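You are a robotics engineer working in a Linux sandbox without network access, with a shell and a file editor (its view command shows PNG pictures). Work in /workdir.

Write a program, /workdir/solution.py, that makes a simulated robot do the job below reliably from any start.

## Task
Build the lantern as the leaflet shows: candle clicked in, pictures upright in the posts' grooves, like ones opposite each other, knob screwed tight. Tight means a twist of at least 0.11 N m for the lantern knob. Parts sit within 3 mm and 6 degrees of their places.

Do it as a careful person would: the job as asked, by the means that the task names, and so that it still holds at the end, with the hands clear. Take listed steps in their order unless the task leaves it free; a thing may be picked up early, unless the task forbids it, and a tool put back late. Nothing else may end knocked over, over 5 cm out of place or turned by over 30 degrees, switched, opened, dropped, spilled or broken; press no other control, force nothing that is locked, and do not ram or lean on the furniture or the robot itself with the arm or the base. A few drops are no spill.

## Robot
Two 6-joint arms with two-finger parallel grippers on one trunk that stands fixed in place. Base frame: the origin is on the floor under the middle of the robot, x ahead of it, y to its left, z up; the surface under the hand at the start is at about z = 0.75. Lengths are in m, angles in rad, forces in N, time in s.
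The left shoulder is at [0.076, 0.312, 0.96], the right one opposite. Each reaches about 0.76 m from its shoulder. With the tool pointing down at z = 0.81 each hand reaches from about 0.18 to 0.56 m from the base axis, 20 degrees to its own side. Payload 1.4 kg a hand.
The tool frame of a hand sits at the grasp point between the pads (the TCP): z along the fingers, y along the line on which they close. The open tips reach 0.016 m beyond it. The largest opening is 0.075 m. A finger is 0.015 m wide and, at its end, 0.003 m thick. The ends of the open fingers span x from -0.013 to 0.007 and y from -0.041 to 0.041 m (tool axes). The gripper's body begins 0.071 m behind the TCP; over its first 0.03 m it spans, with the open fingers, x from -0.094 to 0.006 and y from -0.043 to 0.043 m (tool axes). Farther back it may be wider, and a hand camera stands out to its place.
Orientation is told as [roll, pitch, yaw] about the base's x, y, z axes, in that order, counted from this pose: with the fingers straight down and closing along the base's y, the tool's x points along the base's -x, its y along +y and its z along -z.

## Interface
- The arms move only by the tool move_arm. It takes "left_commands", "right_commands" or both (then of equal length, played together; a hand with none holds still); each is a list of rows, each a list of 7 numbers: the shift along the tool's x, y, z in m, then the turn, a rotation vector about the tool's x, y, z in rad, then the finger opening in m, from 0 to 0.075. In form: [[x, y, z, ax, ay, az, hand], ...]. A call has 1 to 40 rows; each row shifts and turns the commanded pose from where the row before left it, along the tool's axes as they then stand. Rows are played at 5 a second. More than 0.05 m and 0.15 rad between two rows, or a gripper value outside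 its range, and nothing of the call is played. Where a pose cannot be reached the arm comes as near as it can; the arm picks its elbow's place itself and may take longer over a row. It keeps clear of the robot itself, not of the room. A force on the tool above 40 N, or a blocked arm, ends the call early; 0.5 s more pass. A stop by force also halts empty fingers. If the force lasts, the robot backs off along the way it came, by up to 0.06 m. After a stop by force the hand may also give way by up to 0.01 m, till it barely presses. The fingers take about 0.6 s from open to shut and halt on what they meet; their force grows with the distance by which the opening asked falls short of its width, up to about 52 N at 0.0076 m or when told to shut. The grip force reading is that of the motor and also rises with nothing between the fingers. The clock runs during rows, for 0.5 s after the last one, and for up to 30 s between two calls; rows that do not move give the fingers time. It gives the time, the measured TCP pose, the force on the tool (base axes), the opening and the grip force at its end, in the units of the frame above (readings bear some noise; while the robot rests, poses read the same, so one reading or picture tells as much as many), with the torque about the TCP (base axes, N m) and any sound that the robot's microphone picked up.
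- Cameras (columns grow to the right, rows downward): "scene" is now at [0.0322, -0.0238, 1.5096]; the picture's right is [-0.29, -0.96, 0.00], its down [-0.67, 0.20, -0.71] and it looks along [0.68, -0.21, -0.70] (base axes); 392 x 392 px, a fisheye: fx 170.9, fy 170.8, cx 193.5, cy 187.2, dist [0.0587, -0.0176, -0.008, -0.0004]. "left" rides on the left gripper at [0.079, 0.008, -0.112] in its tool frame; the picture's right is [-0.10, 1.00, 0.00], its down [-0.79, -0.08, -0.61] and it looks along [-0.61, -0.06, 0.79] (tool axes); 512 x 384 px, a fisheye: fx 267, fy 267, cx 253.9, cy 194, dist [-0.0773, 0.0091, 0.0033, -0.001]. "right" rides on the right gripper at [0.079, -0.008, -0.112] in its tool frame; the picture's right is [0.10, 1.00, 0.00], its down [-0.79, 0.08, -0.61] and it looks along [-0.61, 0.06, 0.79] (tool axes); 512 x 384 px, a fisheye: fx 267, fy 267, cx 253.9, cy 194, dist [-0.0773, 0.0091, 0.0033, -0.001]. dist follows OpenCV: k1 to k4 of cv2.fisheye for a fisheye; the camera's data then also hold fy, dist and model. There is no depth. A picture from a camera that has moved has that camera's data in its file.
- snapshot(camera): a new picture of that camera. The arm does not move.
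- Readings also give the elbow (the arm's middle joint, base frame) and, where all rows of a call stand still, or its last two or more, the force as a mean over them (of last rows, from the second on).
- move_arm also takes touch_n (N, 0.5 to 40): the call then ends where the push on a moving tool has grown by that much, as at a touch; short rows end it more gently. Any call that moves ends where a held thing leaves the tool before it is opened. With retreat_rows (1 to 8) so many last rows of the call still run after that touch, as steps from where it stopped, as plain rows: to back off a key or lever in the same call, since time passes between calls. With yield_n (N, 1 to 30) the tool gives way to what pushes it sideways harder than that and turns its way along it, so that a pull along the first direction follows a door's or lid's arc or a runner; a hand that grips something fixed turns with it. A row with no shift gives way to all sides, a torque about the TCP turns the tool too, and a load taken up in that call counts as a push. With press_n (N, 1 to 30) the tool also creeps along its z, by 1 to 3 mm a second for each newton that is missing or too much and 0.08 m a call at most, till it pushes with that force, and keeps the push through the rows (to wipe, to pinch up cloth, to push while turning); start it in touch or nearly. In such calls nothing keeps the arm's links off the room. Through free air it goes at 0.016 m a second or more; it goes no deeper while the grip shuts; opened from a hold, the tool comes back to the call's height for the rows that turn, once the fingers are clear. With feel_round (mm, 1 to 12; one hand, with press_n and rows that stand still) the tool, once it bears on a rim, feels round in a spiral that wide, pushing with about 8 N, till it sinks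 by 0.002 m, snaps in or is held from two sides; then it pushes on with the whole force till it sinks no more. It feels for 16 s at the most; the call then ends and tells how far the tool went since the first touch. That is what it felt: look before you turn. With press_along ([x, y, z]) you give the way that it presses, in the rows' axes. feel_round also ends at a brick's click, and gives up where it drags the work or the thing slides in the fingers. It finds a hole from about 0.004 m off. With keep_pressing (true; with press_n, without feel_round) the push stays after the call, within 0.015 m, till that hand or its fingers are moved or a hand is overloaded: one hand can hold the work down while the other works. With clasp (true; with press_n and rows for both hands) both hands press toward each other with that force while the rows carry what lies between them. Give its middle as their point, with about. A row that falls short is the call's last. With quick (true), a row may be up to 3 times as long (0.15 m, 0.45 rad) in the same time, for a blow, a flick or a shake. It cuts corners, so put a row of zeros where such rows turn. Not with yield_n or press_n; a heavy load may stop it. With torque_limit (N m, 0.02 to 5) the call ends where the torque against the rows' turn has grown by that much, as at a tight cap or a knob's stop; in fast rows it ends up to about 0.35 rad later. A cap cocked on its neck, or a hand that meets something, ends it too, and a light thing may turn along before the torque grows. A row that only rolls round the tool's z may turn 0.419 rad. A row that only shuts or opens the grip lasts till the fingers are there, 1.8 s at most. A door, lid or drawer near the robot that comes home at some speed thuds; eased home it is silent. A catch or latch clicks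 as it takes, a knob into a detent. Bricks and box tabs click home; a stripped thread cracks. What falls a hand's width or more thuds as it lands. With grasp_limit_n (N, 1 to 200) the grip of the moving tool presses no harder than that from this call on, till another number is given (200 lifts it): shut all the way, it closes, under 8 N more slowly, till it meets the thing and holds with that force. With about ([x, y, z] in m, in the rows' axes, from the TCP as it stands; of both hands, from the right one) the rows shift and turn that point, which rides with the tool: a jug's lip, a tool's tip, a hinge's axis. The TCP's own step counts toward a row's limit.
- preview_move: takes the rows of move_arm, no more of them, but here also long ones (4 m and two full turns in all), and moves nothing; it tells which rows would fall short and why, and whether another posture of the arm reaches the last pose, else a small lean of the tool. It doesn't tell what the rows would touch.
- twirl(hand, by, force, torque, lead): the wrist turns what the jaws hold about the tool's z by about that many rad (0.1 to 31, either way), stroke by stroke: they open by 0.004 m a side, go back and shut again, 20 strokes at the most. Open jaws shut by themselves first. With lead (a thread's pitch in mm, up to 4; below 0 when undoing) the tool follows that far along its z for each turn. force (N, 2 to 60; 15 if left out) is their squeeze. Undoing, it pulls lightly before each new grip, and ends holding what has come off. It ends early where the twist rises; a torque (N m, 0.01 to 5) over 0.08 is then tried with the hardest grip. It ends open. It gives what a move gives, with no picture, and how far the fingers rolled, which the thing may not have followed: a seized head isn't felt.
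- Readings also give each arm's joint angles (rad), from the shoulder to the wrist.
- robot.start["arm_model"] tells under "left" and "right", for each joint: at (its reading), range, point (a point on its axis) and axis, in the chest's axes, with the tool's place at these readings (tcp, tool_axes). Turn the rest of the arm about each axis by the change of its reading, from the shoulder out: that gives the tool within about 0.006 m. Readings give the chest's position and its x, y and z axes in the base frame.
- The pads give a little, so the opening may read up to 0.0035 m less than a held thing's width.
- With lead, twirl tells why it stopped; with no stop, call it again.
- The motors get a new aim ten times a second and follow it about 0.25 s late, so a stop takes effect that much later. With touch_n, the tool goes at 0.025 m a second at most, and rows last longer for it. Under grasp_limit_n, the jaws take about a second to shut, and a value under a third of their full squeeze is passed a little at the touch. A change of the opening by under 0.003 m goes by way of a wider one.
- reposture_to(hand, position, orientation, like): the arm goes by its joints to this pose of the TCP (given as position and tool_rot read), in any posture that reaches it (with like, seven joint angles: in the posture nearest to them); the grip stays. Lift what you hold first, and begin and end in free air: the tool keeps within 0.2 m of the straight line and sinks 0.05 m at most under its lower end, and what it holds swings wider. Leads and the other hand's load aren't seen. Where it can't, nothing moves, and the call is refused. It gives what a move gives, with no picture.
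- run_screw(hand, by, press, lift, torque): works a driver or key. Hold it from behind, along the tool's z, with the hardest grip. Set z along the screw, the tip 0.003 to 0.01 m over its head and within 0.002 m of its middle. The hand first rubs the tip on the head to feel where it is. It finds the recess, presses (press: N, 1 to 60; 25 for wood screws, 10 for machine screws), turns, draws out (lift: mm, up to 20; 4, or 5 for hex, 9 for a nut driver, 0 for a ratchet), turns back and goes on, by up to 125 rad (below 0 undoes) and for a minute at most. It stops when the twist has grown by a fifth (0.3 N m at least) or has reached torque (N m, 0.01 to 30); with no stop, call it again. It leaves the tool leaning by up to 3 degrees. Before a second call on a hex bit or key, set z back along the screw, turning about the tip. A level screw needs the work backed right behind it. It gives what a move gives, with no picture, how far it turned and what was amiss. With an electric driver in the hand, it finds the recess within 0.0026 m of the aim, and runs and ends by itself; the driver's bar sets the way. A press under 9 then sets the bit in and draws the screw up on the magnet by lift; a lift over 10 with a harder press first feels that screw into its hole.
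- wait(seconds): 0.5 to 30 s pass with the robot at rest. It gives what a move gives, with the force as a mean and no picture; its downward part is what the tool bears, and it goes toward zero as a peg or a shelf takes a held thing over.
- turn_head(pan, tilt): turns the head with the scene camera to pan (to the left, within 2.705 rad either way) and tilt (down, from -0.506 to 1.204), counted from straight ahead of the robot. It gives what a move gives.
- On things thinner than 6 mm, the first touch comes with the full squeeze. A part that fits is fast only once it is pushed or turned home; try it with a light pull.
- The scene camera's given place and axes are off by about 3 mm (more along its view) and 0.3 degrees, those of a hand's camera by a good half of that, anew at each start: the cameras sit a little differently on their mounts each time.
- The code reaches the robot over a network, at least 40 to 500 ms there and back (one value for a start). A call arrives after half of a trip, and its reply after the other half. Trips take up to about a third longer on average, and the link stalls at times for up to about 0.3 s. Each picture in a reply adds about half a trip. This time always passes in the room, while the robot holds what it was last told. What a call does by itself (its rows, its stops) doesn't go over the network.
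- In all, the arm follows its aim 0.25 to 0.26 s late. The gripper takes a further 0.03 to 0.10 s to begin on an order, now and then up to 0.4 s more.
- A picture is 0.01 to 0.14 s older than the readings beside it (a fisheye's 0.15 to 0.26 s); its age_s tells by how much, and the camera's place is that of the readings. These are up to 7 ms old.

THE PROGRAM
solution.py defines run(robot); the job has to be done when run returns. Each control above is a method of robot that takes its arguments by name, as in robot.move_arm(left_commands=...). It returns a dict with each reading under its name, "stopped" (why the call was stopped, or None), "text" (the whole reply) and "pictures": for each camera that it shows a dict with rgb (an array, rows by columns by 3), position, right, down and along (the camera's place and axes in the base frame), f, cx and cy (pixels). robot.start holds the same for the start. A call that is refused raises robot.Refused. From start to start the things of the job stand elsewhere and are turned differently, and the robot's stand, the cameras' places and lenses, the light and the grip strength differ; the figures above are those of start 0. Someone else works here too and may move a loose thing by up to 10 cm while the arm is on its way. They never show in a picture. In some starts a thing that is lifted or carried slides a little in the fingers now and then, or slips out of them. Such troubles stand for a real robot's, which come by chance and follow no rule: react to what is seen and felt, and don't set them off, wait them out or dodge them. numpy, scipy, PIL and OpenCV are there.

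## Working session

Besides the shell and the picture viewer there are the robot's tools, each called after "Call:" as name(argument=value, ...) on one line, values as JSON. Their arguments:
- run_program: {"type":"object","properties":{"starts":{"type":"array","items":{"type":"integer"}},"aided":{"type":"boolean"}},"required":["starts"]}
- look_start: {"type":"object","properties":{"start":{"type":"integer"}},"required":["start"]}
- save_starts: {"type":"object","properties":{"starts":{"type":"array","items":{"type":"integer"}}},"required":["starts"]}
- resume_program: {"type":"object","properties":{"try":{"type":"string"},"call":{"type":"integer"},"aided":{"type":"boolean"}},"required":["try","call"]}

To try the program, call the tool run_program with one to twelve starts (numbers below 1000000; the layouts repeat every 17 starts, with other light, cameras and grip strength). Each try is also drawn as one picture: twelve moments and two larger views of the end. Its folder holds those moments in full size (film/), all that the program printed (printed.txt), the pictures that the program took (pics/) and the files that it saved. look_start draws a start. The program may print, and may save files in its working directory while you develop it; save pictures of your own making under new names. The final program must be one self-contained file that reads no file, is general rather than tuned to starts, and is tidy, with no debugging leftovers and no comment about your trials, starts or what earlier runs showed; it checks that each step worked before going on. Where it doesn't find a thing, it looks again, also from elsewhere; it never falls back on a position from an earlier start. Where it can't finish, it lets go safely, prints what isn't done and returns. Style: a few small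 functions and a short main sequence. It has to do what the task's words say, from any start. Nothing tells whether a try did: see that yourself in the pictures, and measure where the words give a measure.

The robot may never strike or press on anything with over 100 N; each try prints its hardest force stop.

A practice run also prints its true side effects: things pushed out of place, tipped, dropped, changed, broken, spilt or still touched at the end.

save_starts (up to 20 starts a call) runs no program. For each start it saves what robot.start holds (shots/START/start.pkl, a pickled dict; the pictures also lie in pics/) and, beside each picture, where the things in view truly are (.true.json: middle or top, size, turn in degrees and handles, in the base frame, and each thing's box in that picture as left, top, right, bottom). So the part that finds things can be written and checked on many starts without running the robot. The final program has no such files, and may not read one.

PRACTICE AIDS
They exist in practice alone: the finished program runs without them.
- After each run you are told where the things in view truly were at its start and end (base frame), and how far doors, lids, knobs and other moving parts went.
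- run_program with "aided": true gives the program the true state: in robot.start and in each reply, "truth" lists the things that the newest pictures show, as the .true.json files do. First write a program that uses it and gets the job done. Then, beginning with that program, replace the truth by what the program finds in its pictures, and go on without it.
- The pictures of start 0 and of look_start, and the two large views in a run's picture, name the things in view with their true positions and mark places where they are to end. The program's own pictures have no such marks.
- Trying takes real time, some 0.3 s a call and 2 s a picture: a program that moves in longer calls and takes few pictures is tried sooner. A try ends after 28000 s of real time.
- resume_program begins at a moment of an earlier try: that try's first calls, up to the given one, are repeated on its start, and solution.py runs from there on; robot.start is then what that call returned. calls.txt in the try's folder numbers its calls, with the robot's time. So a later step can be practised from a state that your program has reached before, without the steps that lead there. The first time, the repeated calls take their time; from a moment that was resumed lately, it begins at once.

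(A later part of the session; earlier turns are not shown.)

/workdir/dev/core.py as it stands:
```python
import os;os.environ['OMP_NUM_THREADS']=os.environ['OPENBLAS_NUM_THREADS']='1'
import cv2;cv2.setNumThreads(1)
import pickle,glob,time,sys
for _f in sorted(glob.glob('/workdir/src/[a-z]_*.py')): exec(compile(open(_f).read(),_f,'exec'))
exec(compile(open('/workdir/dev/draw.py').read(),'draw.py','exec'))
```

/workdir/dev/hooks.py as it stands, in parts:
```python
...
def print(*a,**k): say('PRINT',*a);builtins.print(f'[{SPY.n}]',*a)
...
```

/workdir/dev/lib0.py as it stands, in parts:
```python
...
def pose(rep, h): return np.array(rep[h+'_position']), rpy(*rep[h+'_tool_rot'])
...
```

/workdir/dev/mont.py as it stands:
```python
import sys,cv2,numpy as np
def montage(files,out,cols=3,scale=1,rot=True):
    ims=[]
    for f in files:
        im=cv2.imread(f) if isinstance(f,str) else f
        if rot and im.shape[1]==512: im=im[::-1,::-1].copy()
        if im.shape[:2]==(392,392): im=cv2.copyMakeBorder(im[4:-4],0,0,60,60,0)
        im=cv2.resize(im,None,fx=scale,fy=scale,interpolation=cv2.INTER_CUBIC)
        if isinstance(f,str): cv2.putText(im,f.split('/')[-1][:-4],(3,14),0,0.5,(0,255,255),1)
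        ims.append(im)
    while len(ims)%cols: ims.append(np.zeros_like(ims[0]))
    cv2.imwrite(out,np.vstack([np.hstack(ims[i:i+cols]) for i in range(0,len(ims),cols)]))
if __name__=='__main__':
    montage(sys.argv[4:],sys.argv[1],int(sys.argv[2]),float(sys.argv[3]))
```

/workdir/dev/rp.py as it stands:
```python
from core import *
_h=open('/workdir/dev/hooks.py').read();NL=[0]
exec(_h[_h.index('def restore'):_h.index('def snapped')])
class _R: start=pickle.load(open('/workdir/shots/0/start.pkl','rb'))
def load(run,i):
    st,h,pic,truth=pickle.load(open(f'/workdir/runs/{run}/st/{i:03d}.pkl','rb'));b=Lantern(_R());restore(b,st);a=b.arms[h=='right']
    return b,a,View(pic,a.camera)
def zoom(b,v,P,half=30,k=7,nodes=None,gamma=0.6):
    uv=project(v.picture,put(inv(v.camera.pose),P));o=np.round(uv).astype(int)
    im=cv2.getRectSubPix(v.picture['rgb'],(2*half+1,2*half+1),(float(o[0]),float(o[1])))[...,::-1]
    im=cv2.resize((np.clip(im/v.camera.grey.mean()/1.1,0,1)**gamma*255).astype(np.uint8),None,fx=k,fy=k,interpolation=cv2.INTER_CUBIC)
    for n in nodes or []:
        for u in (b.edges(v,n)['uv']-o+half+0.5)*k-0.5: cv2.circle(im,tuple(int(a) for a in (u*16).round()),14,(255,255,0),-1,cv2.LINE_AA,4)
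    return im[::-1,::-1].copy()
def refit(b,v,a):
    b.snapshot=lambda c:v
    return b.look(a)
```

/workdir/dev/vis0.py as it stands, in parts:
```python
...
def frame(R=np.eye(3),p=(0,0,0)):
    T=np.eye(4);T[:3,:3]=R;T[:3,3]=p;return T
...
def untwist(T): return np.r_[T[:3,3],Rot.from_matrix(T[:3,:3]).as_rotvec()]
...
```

View /workdir/dev/a.png

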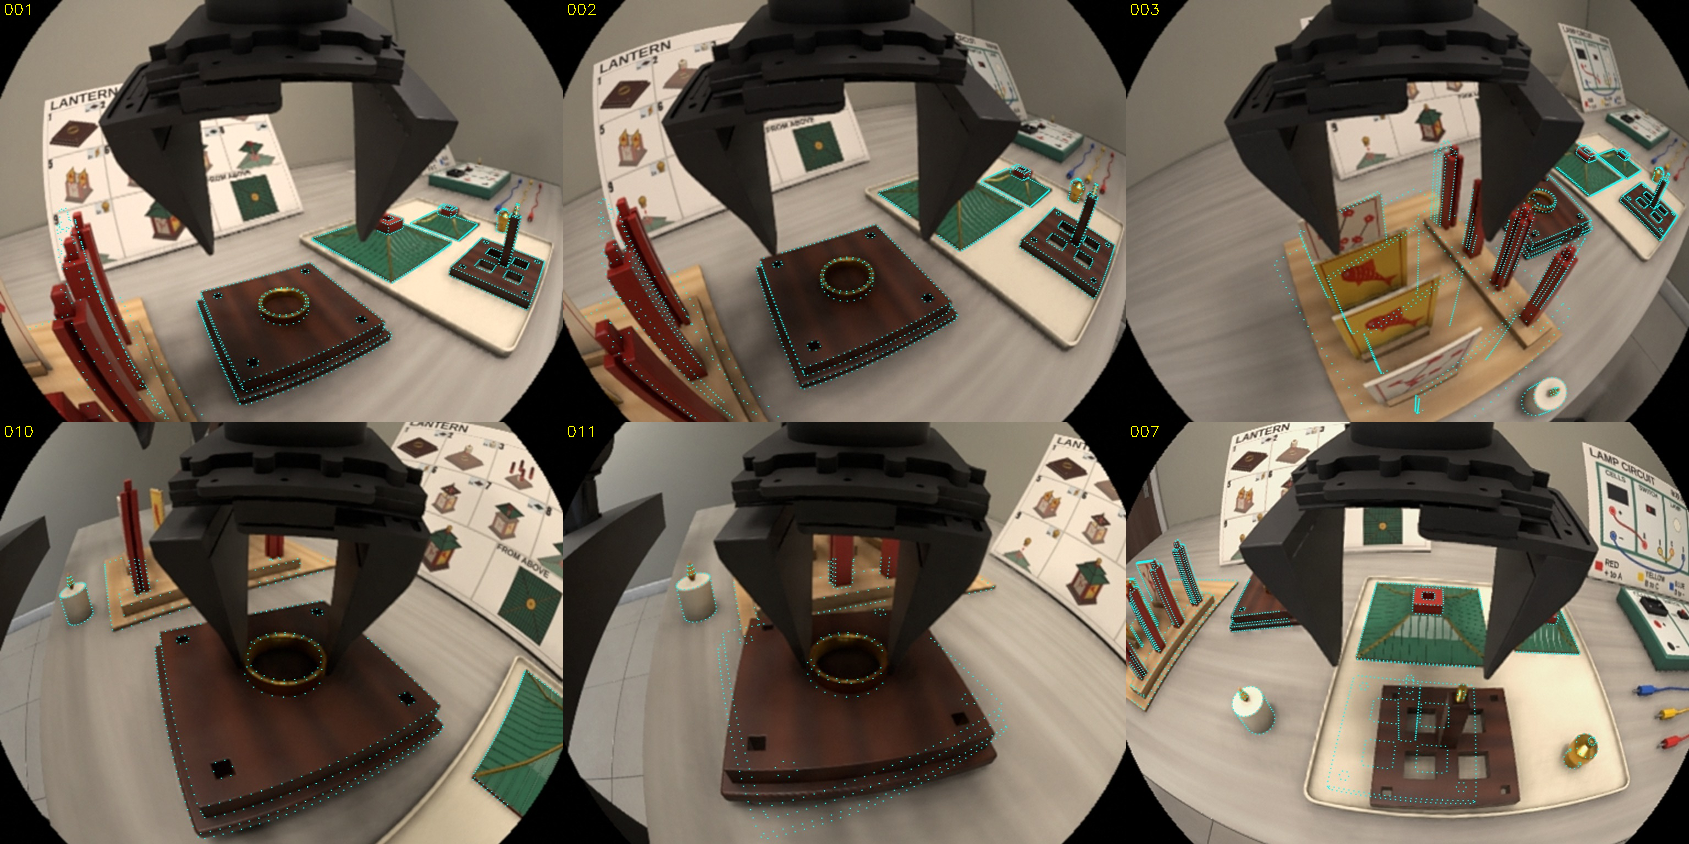

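```bash
cd /workdir; cat > dev/y4.py <<'E'
from rp import *
np.set_printoptions(precision=3,suppress=True,linewidth=200)
L=pickle.load(open('runs/021_start8/log.pkl','rb'))
for n,name,aim,q,c,w,f in L[-14:]: print(n,name,aim,q,c,f)
for i in (226,227,228,229):
    b,a,v=load('021_start8',i);print(i,b.base.pose[:3,3],b.frame.pose[:3,3],b.knob.pose[:3,3],untwist(b.knob.local),b.arms[1].errors)
E
python3 dev/y4.py; R=runs/021_start8; grep -n 'look\|INSERTED b\|INSERTED f' $R/log.txt | sed -n '/\[451 /,/\[579 /p' | cut -c1-140 | head -30
```

```text
754 right [ 0.658  0.879  0.479  1.427  1.529 -0.227] [ 0.659  0.82   0.563  1.379  1.529 -0.226] [-0.001  0.021 -0.047  0.018 -0.    -0.002] [-6.1, -4.8, -3.6]
756 right [ 0.671  0.972  0.312  1.546  1.554 -0.17 ] [ 0.665  0.875  0.471  1.455  1.542 -0.185] [-0.001  0.021 -0.047  0.018 -0.    -0.002] [-2.4, -2.9, -1.5]
757 right [ 0.671  0.952  0.323  1.528  1.552 -0.168] [ 0.665  0.884  0.428  1.481  1.544 -0.18 ] [-0.001  0.045 -0.087  0.043 -0.     0.   ] [-3.4, -3.7, -1.0]
758 right [ 0.672  0.974  0.299  1.541  1.55  -0.168] [ 0.664  0.956  0.305  1.541  1.536 -0.185] [-0.     0.062 -0.101  0.05  -0.002  0.001] [-1.6, -1.8, 0.0]
759 right [ 0.673  0.969  0.321  1.532  1.552 -0.165] [ 0.665  0.926  0.405  1.499  1.541 -0.179] [ 0.001  0.05  -0.063  0.033  0.     0.003] [4.1, 3.2, 4.0]
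760 right [ 0.674  0.975  0.302  1.539  1.551 -0.165] [ 0.667  0.907  0.441  1.481  1.546 -0.178] [ 0.001  0.054 -0.078  0.038  0.     0.003] [3.6, 2.2, 2.8]
763 right [ 0.678  1.098  0.124  1.641  1.554 -0.164] [ 0.669  0.918  0.424  1.484  1.547 -0.179] [ 0.001  0.068 -0.11   0.052 -0.003  0.002] [1.1, 0.1, 2.9]
764 right [ 0.679  1.14   0.033  1.693  1.553 -0.164] [ 0.671  0.871  0.512  1.449  1.546 -0.176] [ 0.002  0.111 -0.201  0.105 -0.003  0.003] [3.5, 1.7, 8.1]
765 right [ 0.678  1.204 -0.098  1.763  1.553 -0.165] [ 0.671  0.826  0.636  1.401  1.542 -0.179] [ 0.002  0.174 -0.332  0.173 -0.003  0.002] [-4.8, -5.4, -1.8]
766 right [ 0.677  1.288 -0.284  1.855  1.554 -0.165] [ 0.671  0.737  0.813  1.312  1.54  -0.179] [ 0.001  0.258 -0.518  0.263 -0.002  0.002] [-6.1, -5.2, -3.6]
769 right [ 0.678  1.42  -0.55   2.01   1.559 -0.164] [ 0.671  0.614  1.069  1.197  1.546 -0.182] [ 0.001  0.383 -0.784  0.395  0.     0.003] [-2.9, -2.1, -1.5]
770 right [ 0.678  1.603 -0.931  2.205  1.563 -0.161] [ 0.67   0.431  1.447  1.007  1.554 -0.172] [ 0.001  0.566 -1.165  0.588  0.001  0.004] [-3.9, -3.5, -2.0]
771 right [ 0.679  1.868 -1.482  2.485  1.562 -0.162] [ 0.674  0.175  1.99   0.717  1.549 -0.172] [ 0.001  0.831 -1.716  0.868 -0.     0.002] [-3.2, -3.2, -1.5]
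774 left [ 0.687 -0.114  1.652  0.913  1.651  0.08 ] [ 0.682 -0.126  1.668  0.895  1.631  0.079] [ 0.009 -0.02   0.019 -0.008  0.007  0.013] [-3.0, 0.8, -3.4]
226 [0.452 0.002 0.751] [0.453 0.003 0.874] [ 0.453 -0.002  0.965] [ 0.011  0.     0.028  0.004 -2.818  0.026] [-0.007  0.002  0.022 -0.024 -0.027 -0.031  0.     0.001 -0.001  0.012  0.019 -0.     0.006  0.001  0.01 ]
227 [0.452 0.002 0.751] [0.453 0.003 0.875] [ 0.433 -0.011  0.948] [ 0.01   0.     0.029  0.004 -2.838  0.025] [-0.007  0.002  0.023 -0.024 -0.027 -0.031  0.     0.001 -0.001  0.012  0.019 -0.     0.006  0.001  0.01 ]
228 [0.452 0.002 0.751] [0.453 0.003 0.874] [ 0.434 -0.013  0.949] [ 0.011  0.     0.029  0.004 -2.839  0.026] [-0.007  0.002  0.023 -0.024 -0.027 -0.031  0.     0.001 -0.001  0.012  0.019 -0.     0.006  0.001  0.01 ]
229 [0.452 0.002 0.751] [0.453 0.003 0.874] [ 0.209 -0.192  0.778] [ 0.01   0.     0.029  0.001 -2.87   0.024] [-0.007  0.001  0.023 -0.024 -0.027 -0.031  0.     0.001 -0.001  0.012  0.018 -0.     0.006  0.001  0.01 ]
238:[451 834s] look 132 left bas1.10 top0.89 pos0.73 pos0.84 pos0.90 blo0.78 can0.87
244:[460 852s] look 133 left bas0.93 lar0.96 top0.80 pos0.71 pos0.78 pos0.87 pos0.91 blo0.86 can0.80
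245:[461 852s] look 134 right top0.94
246:[461 852s] INSERTED blossom panel [ 0.13 -0.58  0.71 -0.44  0.04  1.21]
248:[463 860s] look 135 left rac0.72 fis0.69 fis0.71 blo0.38
249:[465 862s] look 136 left rac0.49! fis0.67 fis0.67 blo0.58
250:[473 874s] look 137 left rac0.56 fis0.85 fis0.80 blo0.68
252:[475 878s] look 138 right bas0.80 pos0.88 pos0.95 pos1.00 blo0.84
253:[478 890s] look 139 left bas0.94 top0.81 pos0.82 pos0.90 pos0.68 pos0.80 blo0.68 blo0.69 can0.99
254:[484 900s] look 140 right bas0.80 pos0.86 pos0.95 pos0.99 blo0.78 blo0.61
255:[485 900s] look 141 left bas0.91 top0.82 pos0.82 pos0.83 pos0.72 pos0.84 blo0.74 blo0.73 can0.92
256:[488 906s] look 142 right bas0.77 pos0.84 pos0.92 pos0.97 blo0.75 blo0.60
257:[489 906s] look 143 left bas0.92 top0.81 pos0.81 pos0.85 pos0.71 pos0.83 blo0.74 blo0.73 can0.90
263:[498 924s] look 144 left bas0.69 top0.81 pos0.75 pos0.89 pos0.84 pos0.62 rac0.47! fis0.67 fis0.80 blo0.72 blo0.59 can0.19!
264:[499 924s] look 145 right bas0.76 pos0.91 pos1.00 pos1.00 blo0.77 blo0.55
265:[499 924s] INSERTED blossom panel [ 0.36  0.87  1.07 -1.08  0.43 -3.07]
267:[501 933s] look 146 left rac0.58 fis0.83 fis0.56
268:[503 935s] look 147 left pos1.01 rac0.61 fis0.78 fis0.58 blo0.31!
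269:[511 947s] look 148 left pos1.10 rac0.58 fis0.74 fis0.64
271:[513 951s] look 149 right bas0.75 top1.07 pos0.90 pos0.94 pos0.95 blo0.72 blo0.28! can0.56
272:[515 956s] look 150 left pos0.80 pos0.83 pos0.85 fis0.79 blo0.52 blo0.32! can0.26!
273:[521 965s] look 151 right bas0.74 top1.09 pos0.88 pos0.96 pos0.95 fis1.07 blo0.74 blo0.26! can0.54
274:[522 965s] look 152 left pos0.82 pos0.78 pos0.73 fis0.73 blo0.51 blo0.31! can0.24!
275:[527 974s] look 153 right bas0.76 top1.07 pos0.89 pos0.96 pos0.97 fis1.06 blo0.76 blo0.27! can0.54
276:[528 974s] look 154 left pos0.80 pos0.77 pos0.69 fis0.74 blo0.50 blo0.36 can0.21!
277:[532 980s] look 155 right bas0.76 top1.07 pos0.89 pos0.97 pos0.96 fis1.06 blo0.75 blo0.30! can0.54
278:[533 980s] look 156 left pos0.82 pos0.78 pos0.67 fis0.74 blo0.49 blo0.37 can0.17!
284:[542 999s] look 157 left bas0.76 pos0.90 pos0.87 pos0.83 pos0.95 fis0.86 blo0.90 blo0.29!
285:[543 999s] look 158 right bas0.76 top1.07 pos0.86 pos0.96 pos0.97 blo0.93 blo0.39 can0.84
286:[543 999s] INSERTED fish panel [ 0.52 -0.82 -0.24  1.47  0.    1.12]
```

```bash
cd /workdir; R=runs/021_start8; python3 dev/mont.py dev/a.png 3 0.55 $R/ov/142.jpg $R/ov/143.jpg $R/ov/144.jpg $R/ov/145.jpg $R/ov/149.jpg $R/ov/133.jpg; grep -h 'pressed\|aligned\|START' $R/log.txt | grep -B2 'START.*panel' | cut -c1-150;  grep -h 'pressed\|aligned\|START\|release\|INSERTED' runs/021_start3/log.txt runs/021_start4/log.txt | grep -B3 'START.*panel\|INSERTED.*panel' | cut -c1-130 | head -70
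```

```text
[451 834s] aligned [-1 -1] 14.5 miss [-0.36  0.2   1.56 -0.06 -0.51 -0.06]
[453 841s]   pressed 3 [  6.97 -10.18  86.8   -0.97  -2.27  -0.16] [-1.7, 4.9, -1.8]
[454 842s]   START blossom panel True [ 5.21 -9.9  87.81 -0.65 -2.14 -0.  ]
--
[489 906s] aligned [1 1] 14.5 miss [-0.99  0.47 -0.92  0.22  0.35 -0.03]
[491 913s]   pressed 3 [12.47  2.54 77.93 -0.56 -2.41 -0.03] [2.5, -3.2, -0.5]
[492 914s]   START blossom panel True [14.99  0.51 73.07 -0.91 -2.77  0.02]
--
[533 980s] aligned [1 1] 14.5 miss [ 1.6   0.93 -0.58  0.06  0.12 -0.12]
[535 987s]   pressed 3 [ 4.92  7.57 88.26  1.04 -1.93  0.56] [-7.2, 1.7, -3.8]
[536 988s]   START fish panel True [ 4.06  7.49 89.16  0.89 -1.83  0.48]
--
[569 1042s] aligned [-1 -1] 14.5 miss [ 0.97  0.35  1.85  0.19  0.05 -0.03]
[571 1049s]   pressed 3 [ 5.67 -5.2  95.25 -0.91  0.06  0.27] [0.7, -0.1, 1.2]
[572 1050s]   START fish panel True [ 8.43 -4.59 93.33 -0.64 -0.2   0.49]
[252 481s] INSERTED post [-0.26  0.03 -0.13 -0.37  0.14 -0.14]
[271 522s] aligned [1 1] 14.5 miss [-0.16  0.56 -0.27  0.01 -0.46 -0.28]
[273 530s]   pressed 3 [ 8.51  2.94 75.37 -1.1  -2.61  0.37] [2.0, -4.5, 0.9]
[274 531s]   START blossom panel True [ 8.39  3.   75.18 -1.2  -2.49  0.3 ]
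[276 537s]   pressed 1 [ 0.47 -2.11  0.4  -0.5  -0.25  0.06] [0.5, -0.9, 5.8]
[276 537s] release [ 0.47 -2.11  0.4  -0.5  -0.25  0.06] [0.5, -0.9, 5.8]
[281 542s] INSERTED blossom panel [ 0.88 -0.64 -1.05  0.62 -0.6  -2.57]
[306 590s] aligned [-1 -1] 14.5 miss [-0.63 -0.04 -0.61 -0.17  0.21  0.08]
[308 598s]   pressed 3 [  7.76 -10.17  86.89  -1.22  -2.31  -0.32] [-0.7, 4.4, -2.5]
[309 599s]   START blossom panel True [  6.13 -10.48  87.2   -1.02  -2.32  -0.16]
[311 606s]   pressed 1 [ 2.37 -1.98 -0.38  0.09 -0.58 -0.01] [-1.9, 4.7, 2.3]
[311 606s] release [ 2.37 -1.98 -0.38  0.09 -0.58 -0.01] [-1.9, 4.7, 2.3]
[316 610s] INSERTED blossom panel [ 0.92  0.19  0.95  0.17 -0.37  0.59]
[350 674s] aligned [-1 -1] 14.5 miss [-1.22  2.04  5.26 -0.27  0.36 -0.11]
[352 682s]   pressed 3 [ -2.54  -7.49 100.53  -0.89   0.89  -0.03] [2.4, -2.4, 8.1]
[353 690s]   pressed 17 [ -0.27 -21.52  99.49  -3.47   0.41   2.08] [2.1, -2.5, 5.2]
[354 691s]   START fish panel False [ -1.38 -21.43 100.24  -3.47   0.64   2.08]
[372 716s] aligned [-1 -1] 14.5 miss [-0.58  1.94 -0.78  0.06  0.12  0.09]
[374 724s]   pressed 3 [ -1.2   -5.34 100.27  -0.68   0.43   0.02] [1.6, -1.3, 9.6]
[375 731s]   pressed 17 [ -1.52 -14.21 100.11  -2.1    0.38   2.23] [1.4, -2.5, 7.7]
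[376 732s]   START fish panel False [ -2.69 -13.31 100.87  -2.1    0.61   2.23]
[395 758s] aligned [ 1 -1] 14.5 miss [-1.47  2.59  4.06 -0.14  0.23 -0.28]
[397 766s]   pressed 3 [ -1.4   -6.92 100.27  -0.71   0.48   0.05] [3.0, -2.6, 8.7]
[398 774s]   pressed 17 [ -2.88 -14.44 100.1   -2.08   0.43   2.06] [2.9, -3.8, 8.4]
[399 775s]   START fish panel False [ -4.37 -13.4  100.93  -2.03   0.6    1.92]
[413 792s] aligned [-1 -1] 14.5 miss [-0.97  2.35  0.02  0.01  0.01 -0.17]
[415 799s]   pressed 3 [-2.97 -6.99 99.91 -0.72  0.66  0.22] [1.8, -1.5, 8.0]
[416 806s]   pressed 17 [ -3.72 -14.88 100.37  -2.13   1.     2.16] [2.1, -3.4, 9.1]
[417 808s]   START fish panel False [ -5.1  -14.31 101.03  -2.07   1.29   2.07]
[433 828s] aligned [-1 -1] 14.5 miss [ 0.07  1.78  1.85 -0.15  0.04 -0.27]
[435 835s]   pressed 3 [ -1.28  -6.59 100.15  -0.79   0.34   0.1 ] [4.2, -3.3, 9.1]
[436 843s]   pressed 17 [ -2.11 -13.86 100.22  -1.95   0.45   2.24] [2.2, -2.8, 8.4]
[437 844s]   START fish panel False [ -3.72 -13.32 100.96  -1.94   0.68   2.12]
[453 864s] aligned [ 1 -1] 14.5 miss [ 0.24  1.78  0.22 -0.07  0.09 -0.02]
[455 871s]   pressed 3 [ -0.74  -4.91 100.1   -0.47   0.21   0.14] [1.8, -2.2, 8.8]
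[456 879s]   pressed 17 [ -1.1  -14.54 100.26  -2.22   0.44   1.88] [2.5, -3.8, 7.8]
[457 880s]   START fish panel False [ -3.4  -12.84 100.98  -2.06   0.67   1.79]
[478 910s] aligned [-1 -1] 14.5 miss [-1.05  2.01  0.41  0.11  0.23 -0.15]
[480 917s]   pressed 3 [ -1.97  -6.09 100.4   -0.75   0.48   0.11] [1.0, -0.8, 5.7]
[481 925s]   pressed 17 [ -2.84 -14.63 100.48  -2.1    0.54   2.14] [2.1, -3.5, 7.9]
[482 926s]   START fish panel False [ -4.27 -13.3  101.1   -2.     0.71   2.03]
[501 952s] aligned [-1 -1] 14.5 miss [-2.23  2.85  0.57  0.29  0.46 -0.09]
[503 959s]   pressed 3 [ -0.82  -6.82 100.71  -0.81   0.53   0.18] [0.1, -0.7, 6.1]
[504 966s]   pressed 17 [ -0.72 -14.89 100.33  -2.22   0.25   2.19] [0.4, -2.4, 7.4]
[505 968s]   START fish panel False [ -1.75 -14.08 101.08  -2.17   0.48   2.16]
[527 995s] aligned [-1 -1] 14.5 miss [ 0.86  2.09 -6.27  0.59 -0.76  0.07]
[529 1002s]   pressed 3 [ -0.79  -6.06 100.45  -0.77   0.39   0.19] [0.8, -0.7, 6.7]
[530 1010s]   pressed 17 [ -1.66 -14.95 100.51  -2.01   0.45   2.24] [2.1, -4.0, 8.2]
[531 1011s]   START fish panel False [ -2.95 -14.3  101.36  -1.91   0.73   2.18]
[548 1032s] aligned [-1 -1] 14.5 miss [-0.16  1.89 -1.46  0.23 -0.07  0.11]
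[550 1039s]   pressed 3 [ -3.13  -7.15 100.62  -0.99   0.75   0.01] [1.0, -1.2, 7.3]
[551 1046s]   pressed 17 [ -4.01 -14.98 100.6   -2.29   0.81   1.8 ] [0.8, -2.5, 8.8]
[552 1048s]   START fish panel False [ -5.75 -13.47 101.54  -2.14   1.1    1.65]
[571 1073s] aligned [ 1 -1] 14.5 miss [ 0.21  2.14 -2.91  0.32 -0.16  0.18]
[573 1080s]   pressed 3 [ -2.85  -7.17 100.52  -0.73   0.71  -0.25] [0.5, -0.9, 7.2]
[574 1087s]   pressed 17 [ -2.94 -15.13 100.64  -1.98   0.5    1.98] [1.5, -3.0, 6.2]
[575 1088s]   START fish panel False [ -4.15 -14.29 101.27  -1.83   0.72   1.95]
[590 1106s] aligned [-1 -1] 14.5 miss [-1.32  2.01  0.15  0.12  0.24  0.02]
[592 1113s]   pressed 3 [ -2.72  -7.58 100.61  -0.71   0.59  -0.13] [0.0, -0.1, 7.4]
[593 1121s]   pressed 17 [ -2.28 -14.77 100.73  -2.15   0.55   1.93] [0.4, -2.3, 6.9]
[594 1122s]   START fish panel False [ -3.68 -13.84 101.55  -1.95   0.82   1.69]
[610 1141s] aligned [-1 -1] 14.5 miss [-0.29  1.45 -0.16  0.21 -0.12 -0.01]
[612 1148s]   pressed 3 [ -2.1   -7.17 100.63  -0.76   0.67   0.19] [2.0, -1.7, 8.5]
[613 1156s]   pressed 17 [ -1.51 -14.73 100.44  -2.2    0.29   2.09] [2.3, -2.3, 8.5]
[614 1157s]   START fish panel False [ -2.74 -13.87 101.08  -2.1    0.51   2.02]
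[632 1180s] aligned [ 1 -1] 14.5 miss [-2.26  2.19 -0.55  0.27  0.21 -0.12]
[634 1188s]   pressed 3 [ -3.38  -8.21 100.84  -0.9    0.8   -0.1 ] [3.7, -3.4, 8.6]
[635 1195s]   pressed 17 [ -3.84 -25.24  99.49  -3.92   0.3    2.01] [1.8, -3.6, 7.2]
[636 1196s]   START fish panel False [ -5.28 -25.24 100.36  -4.01   0.53   1.91]
[651 1214s] aligned [-1 -1] 14.5 miss [-0.01  1.85  0.87  0.04  0.01 -0.16]
```

View /workdir/dev/a.png

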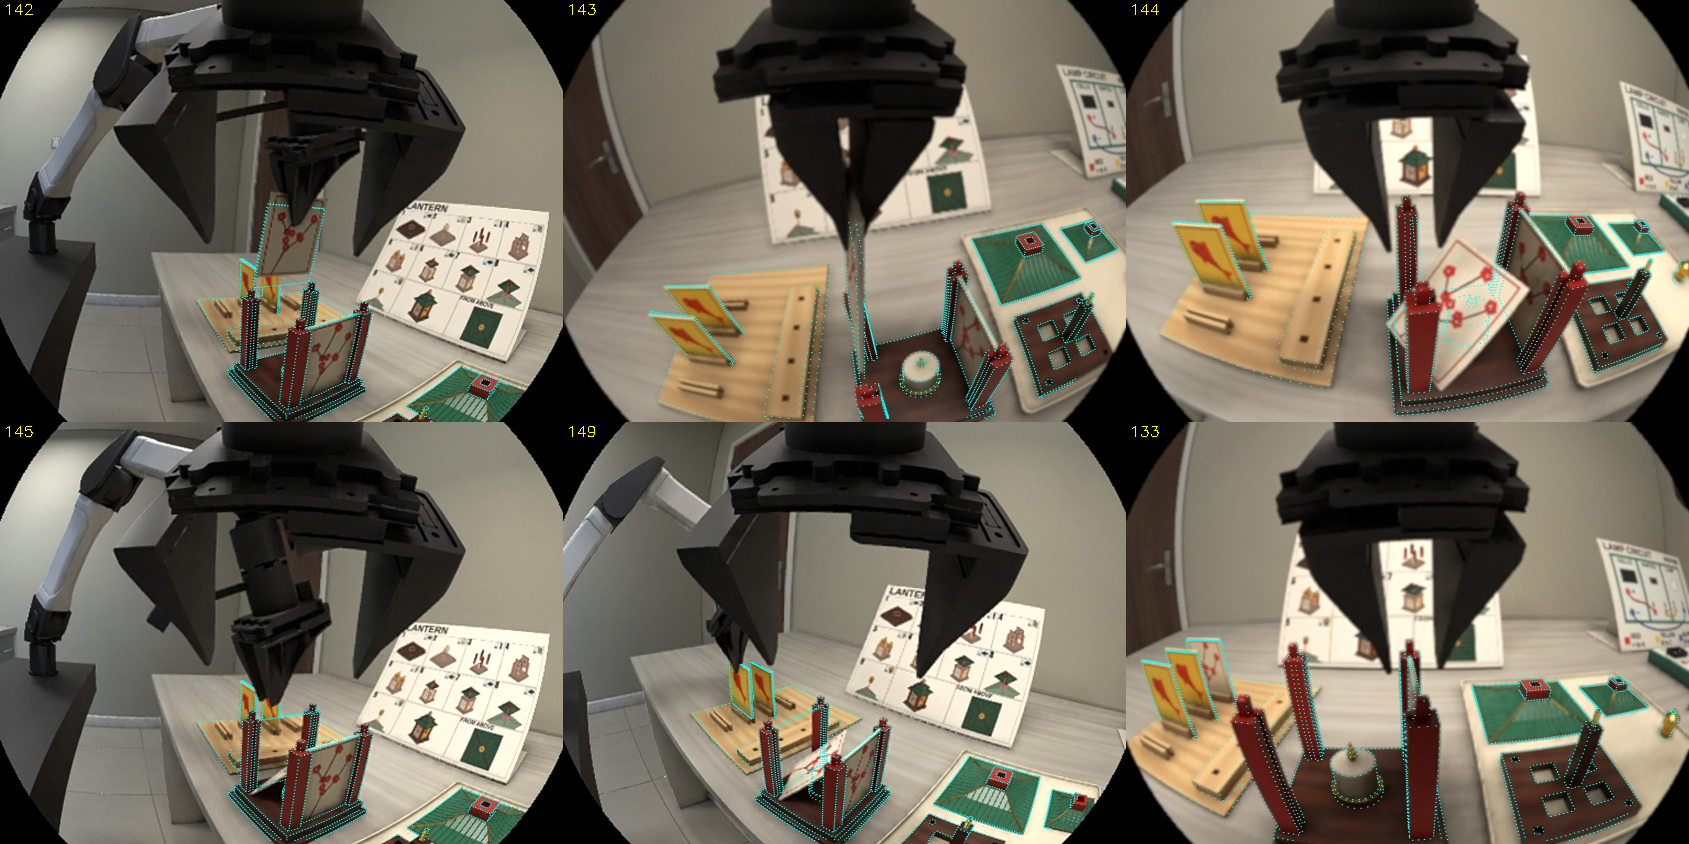

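```bash
cd /workdir; ls; wc -l src/*.py; ls runs | tail -12
```

```text
dev
pics
runs
shots
solution.py
src
start0
  128 src/a_geometry.py
  119 src/b_shapes.py
  100 src/c_view.py
  157 src/d_world.py
  157 src/e_arm.py
  229 src/f_bench.py
  223 src/g_build.py
   88 src/h_job.py
 1201 total
020_start0
020_start1
020_start2
020_start3
021_start0
021_start1
021_start2
021_start3
021_start4
021_start6
021_start7
021_start8
```

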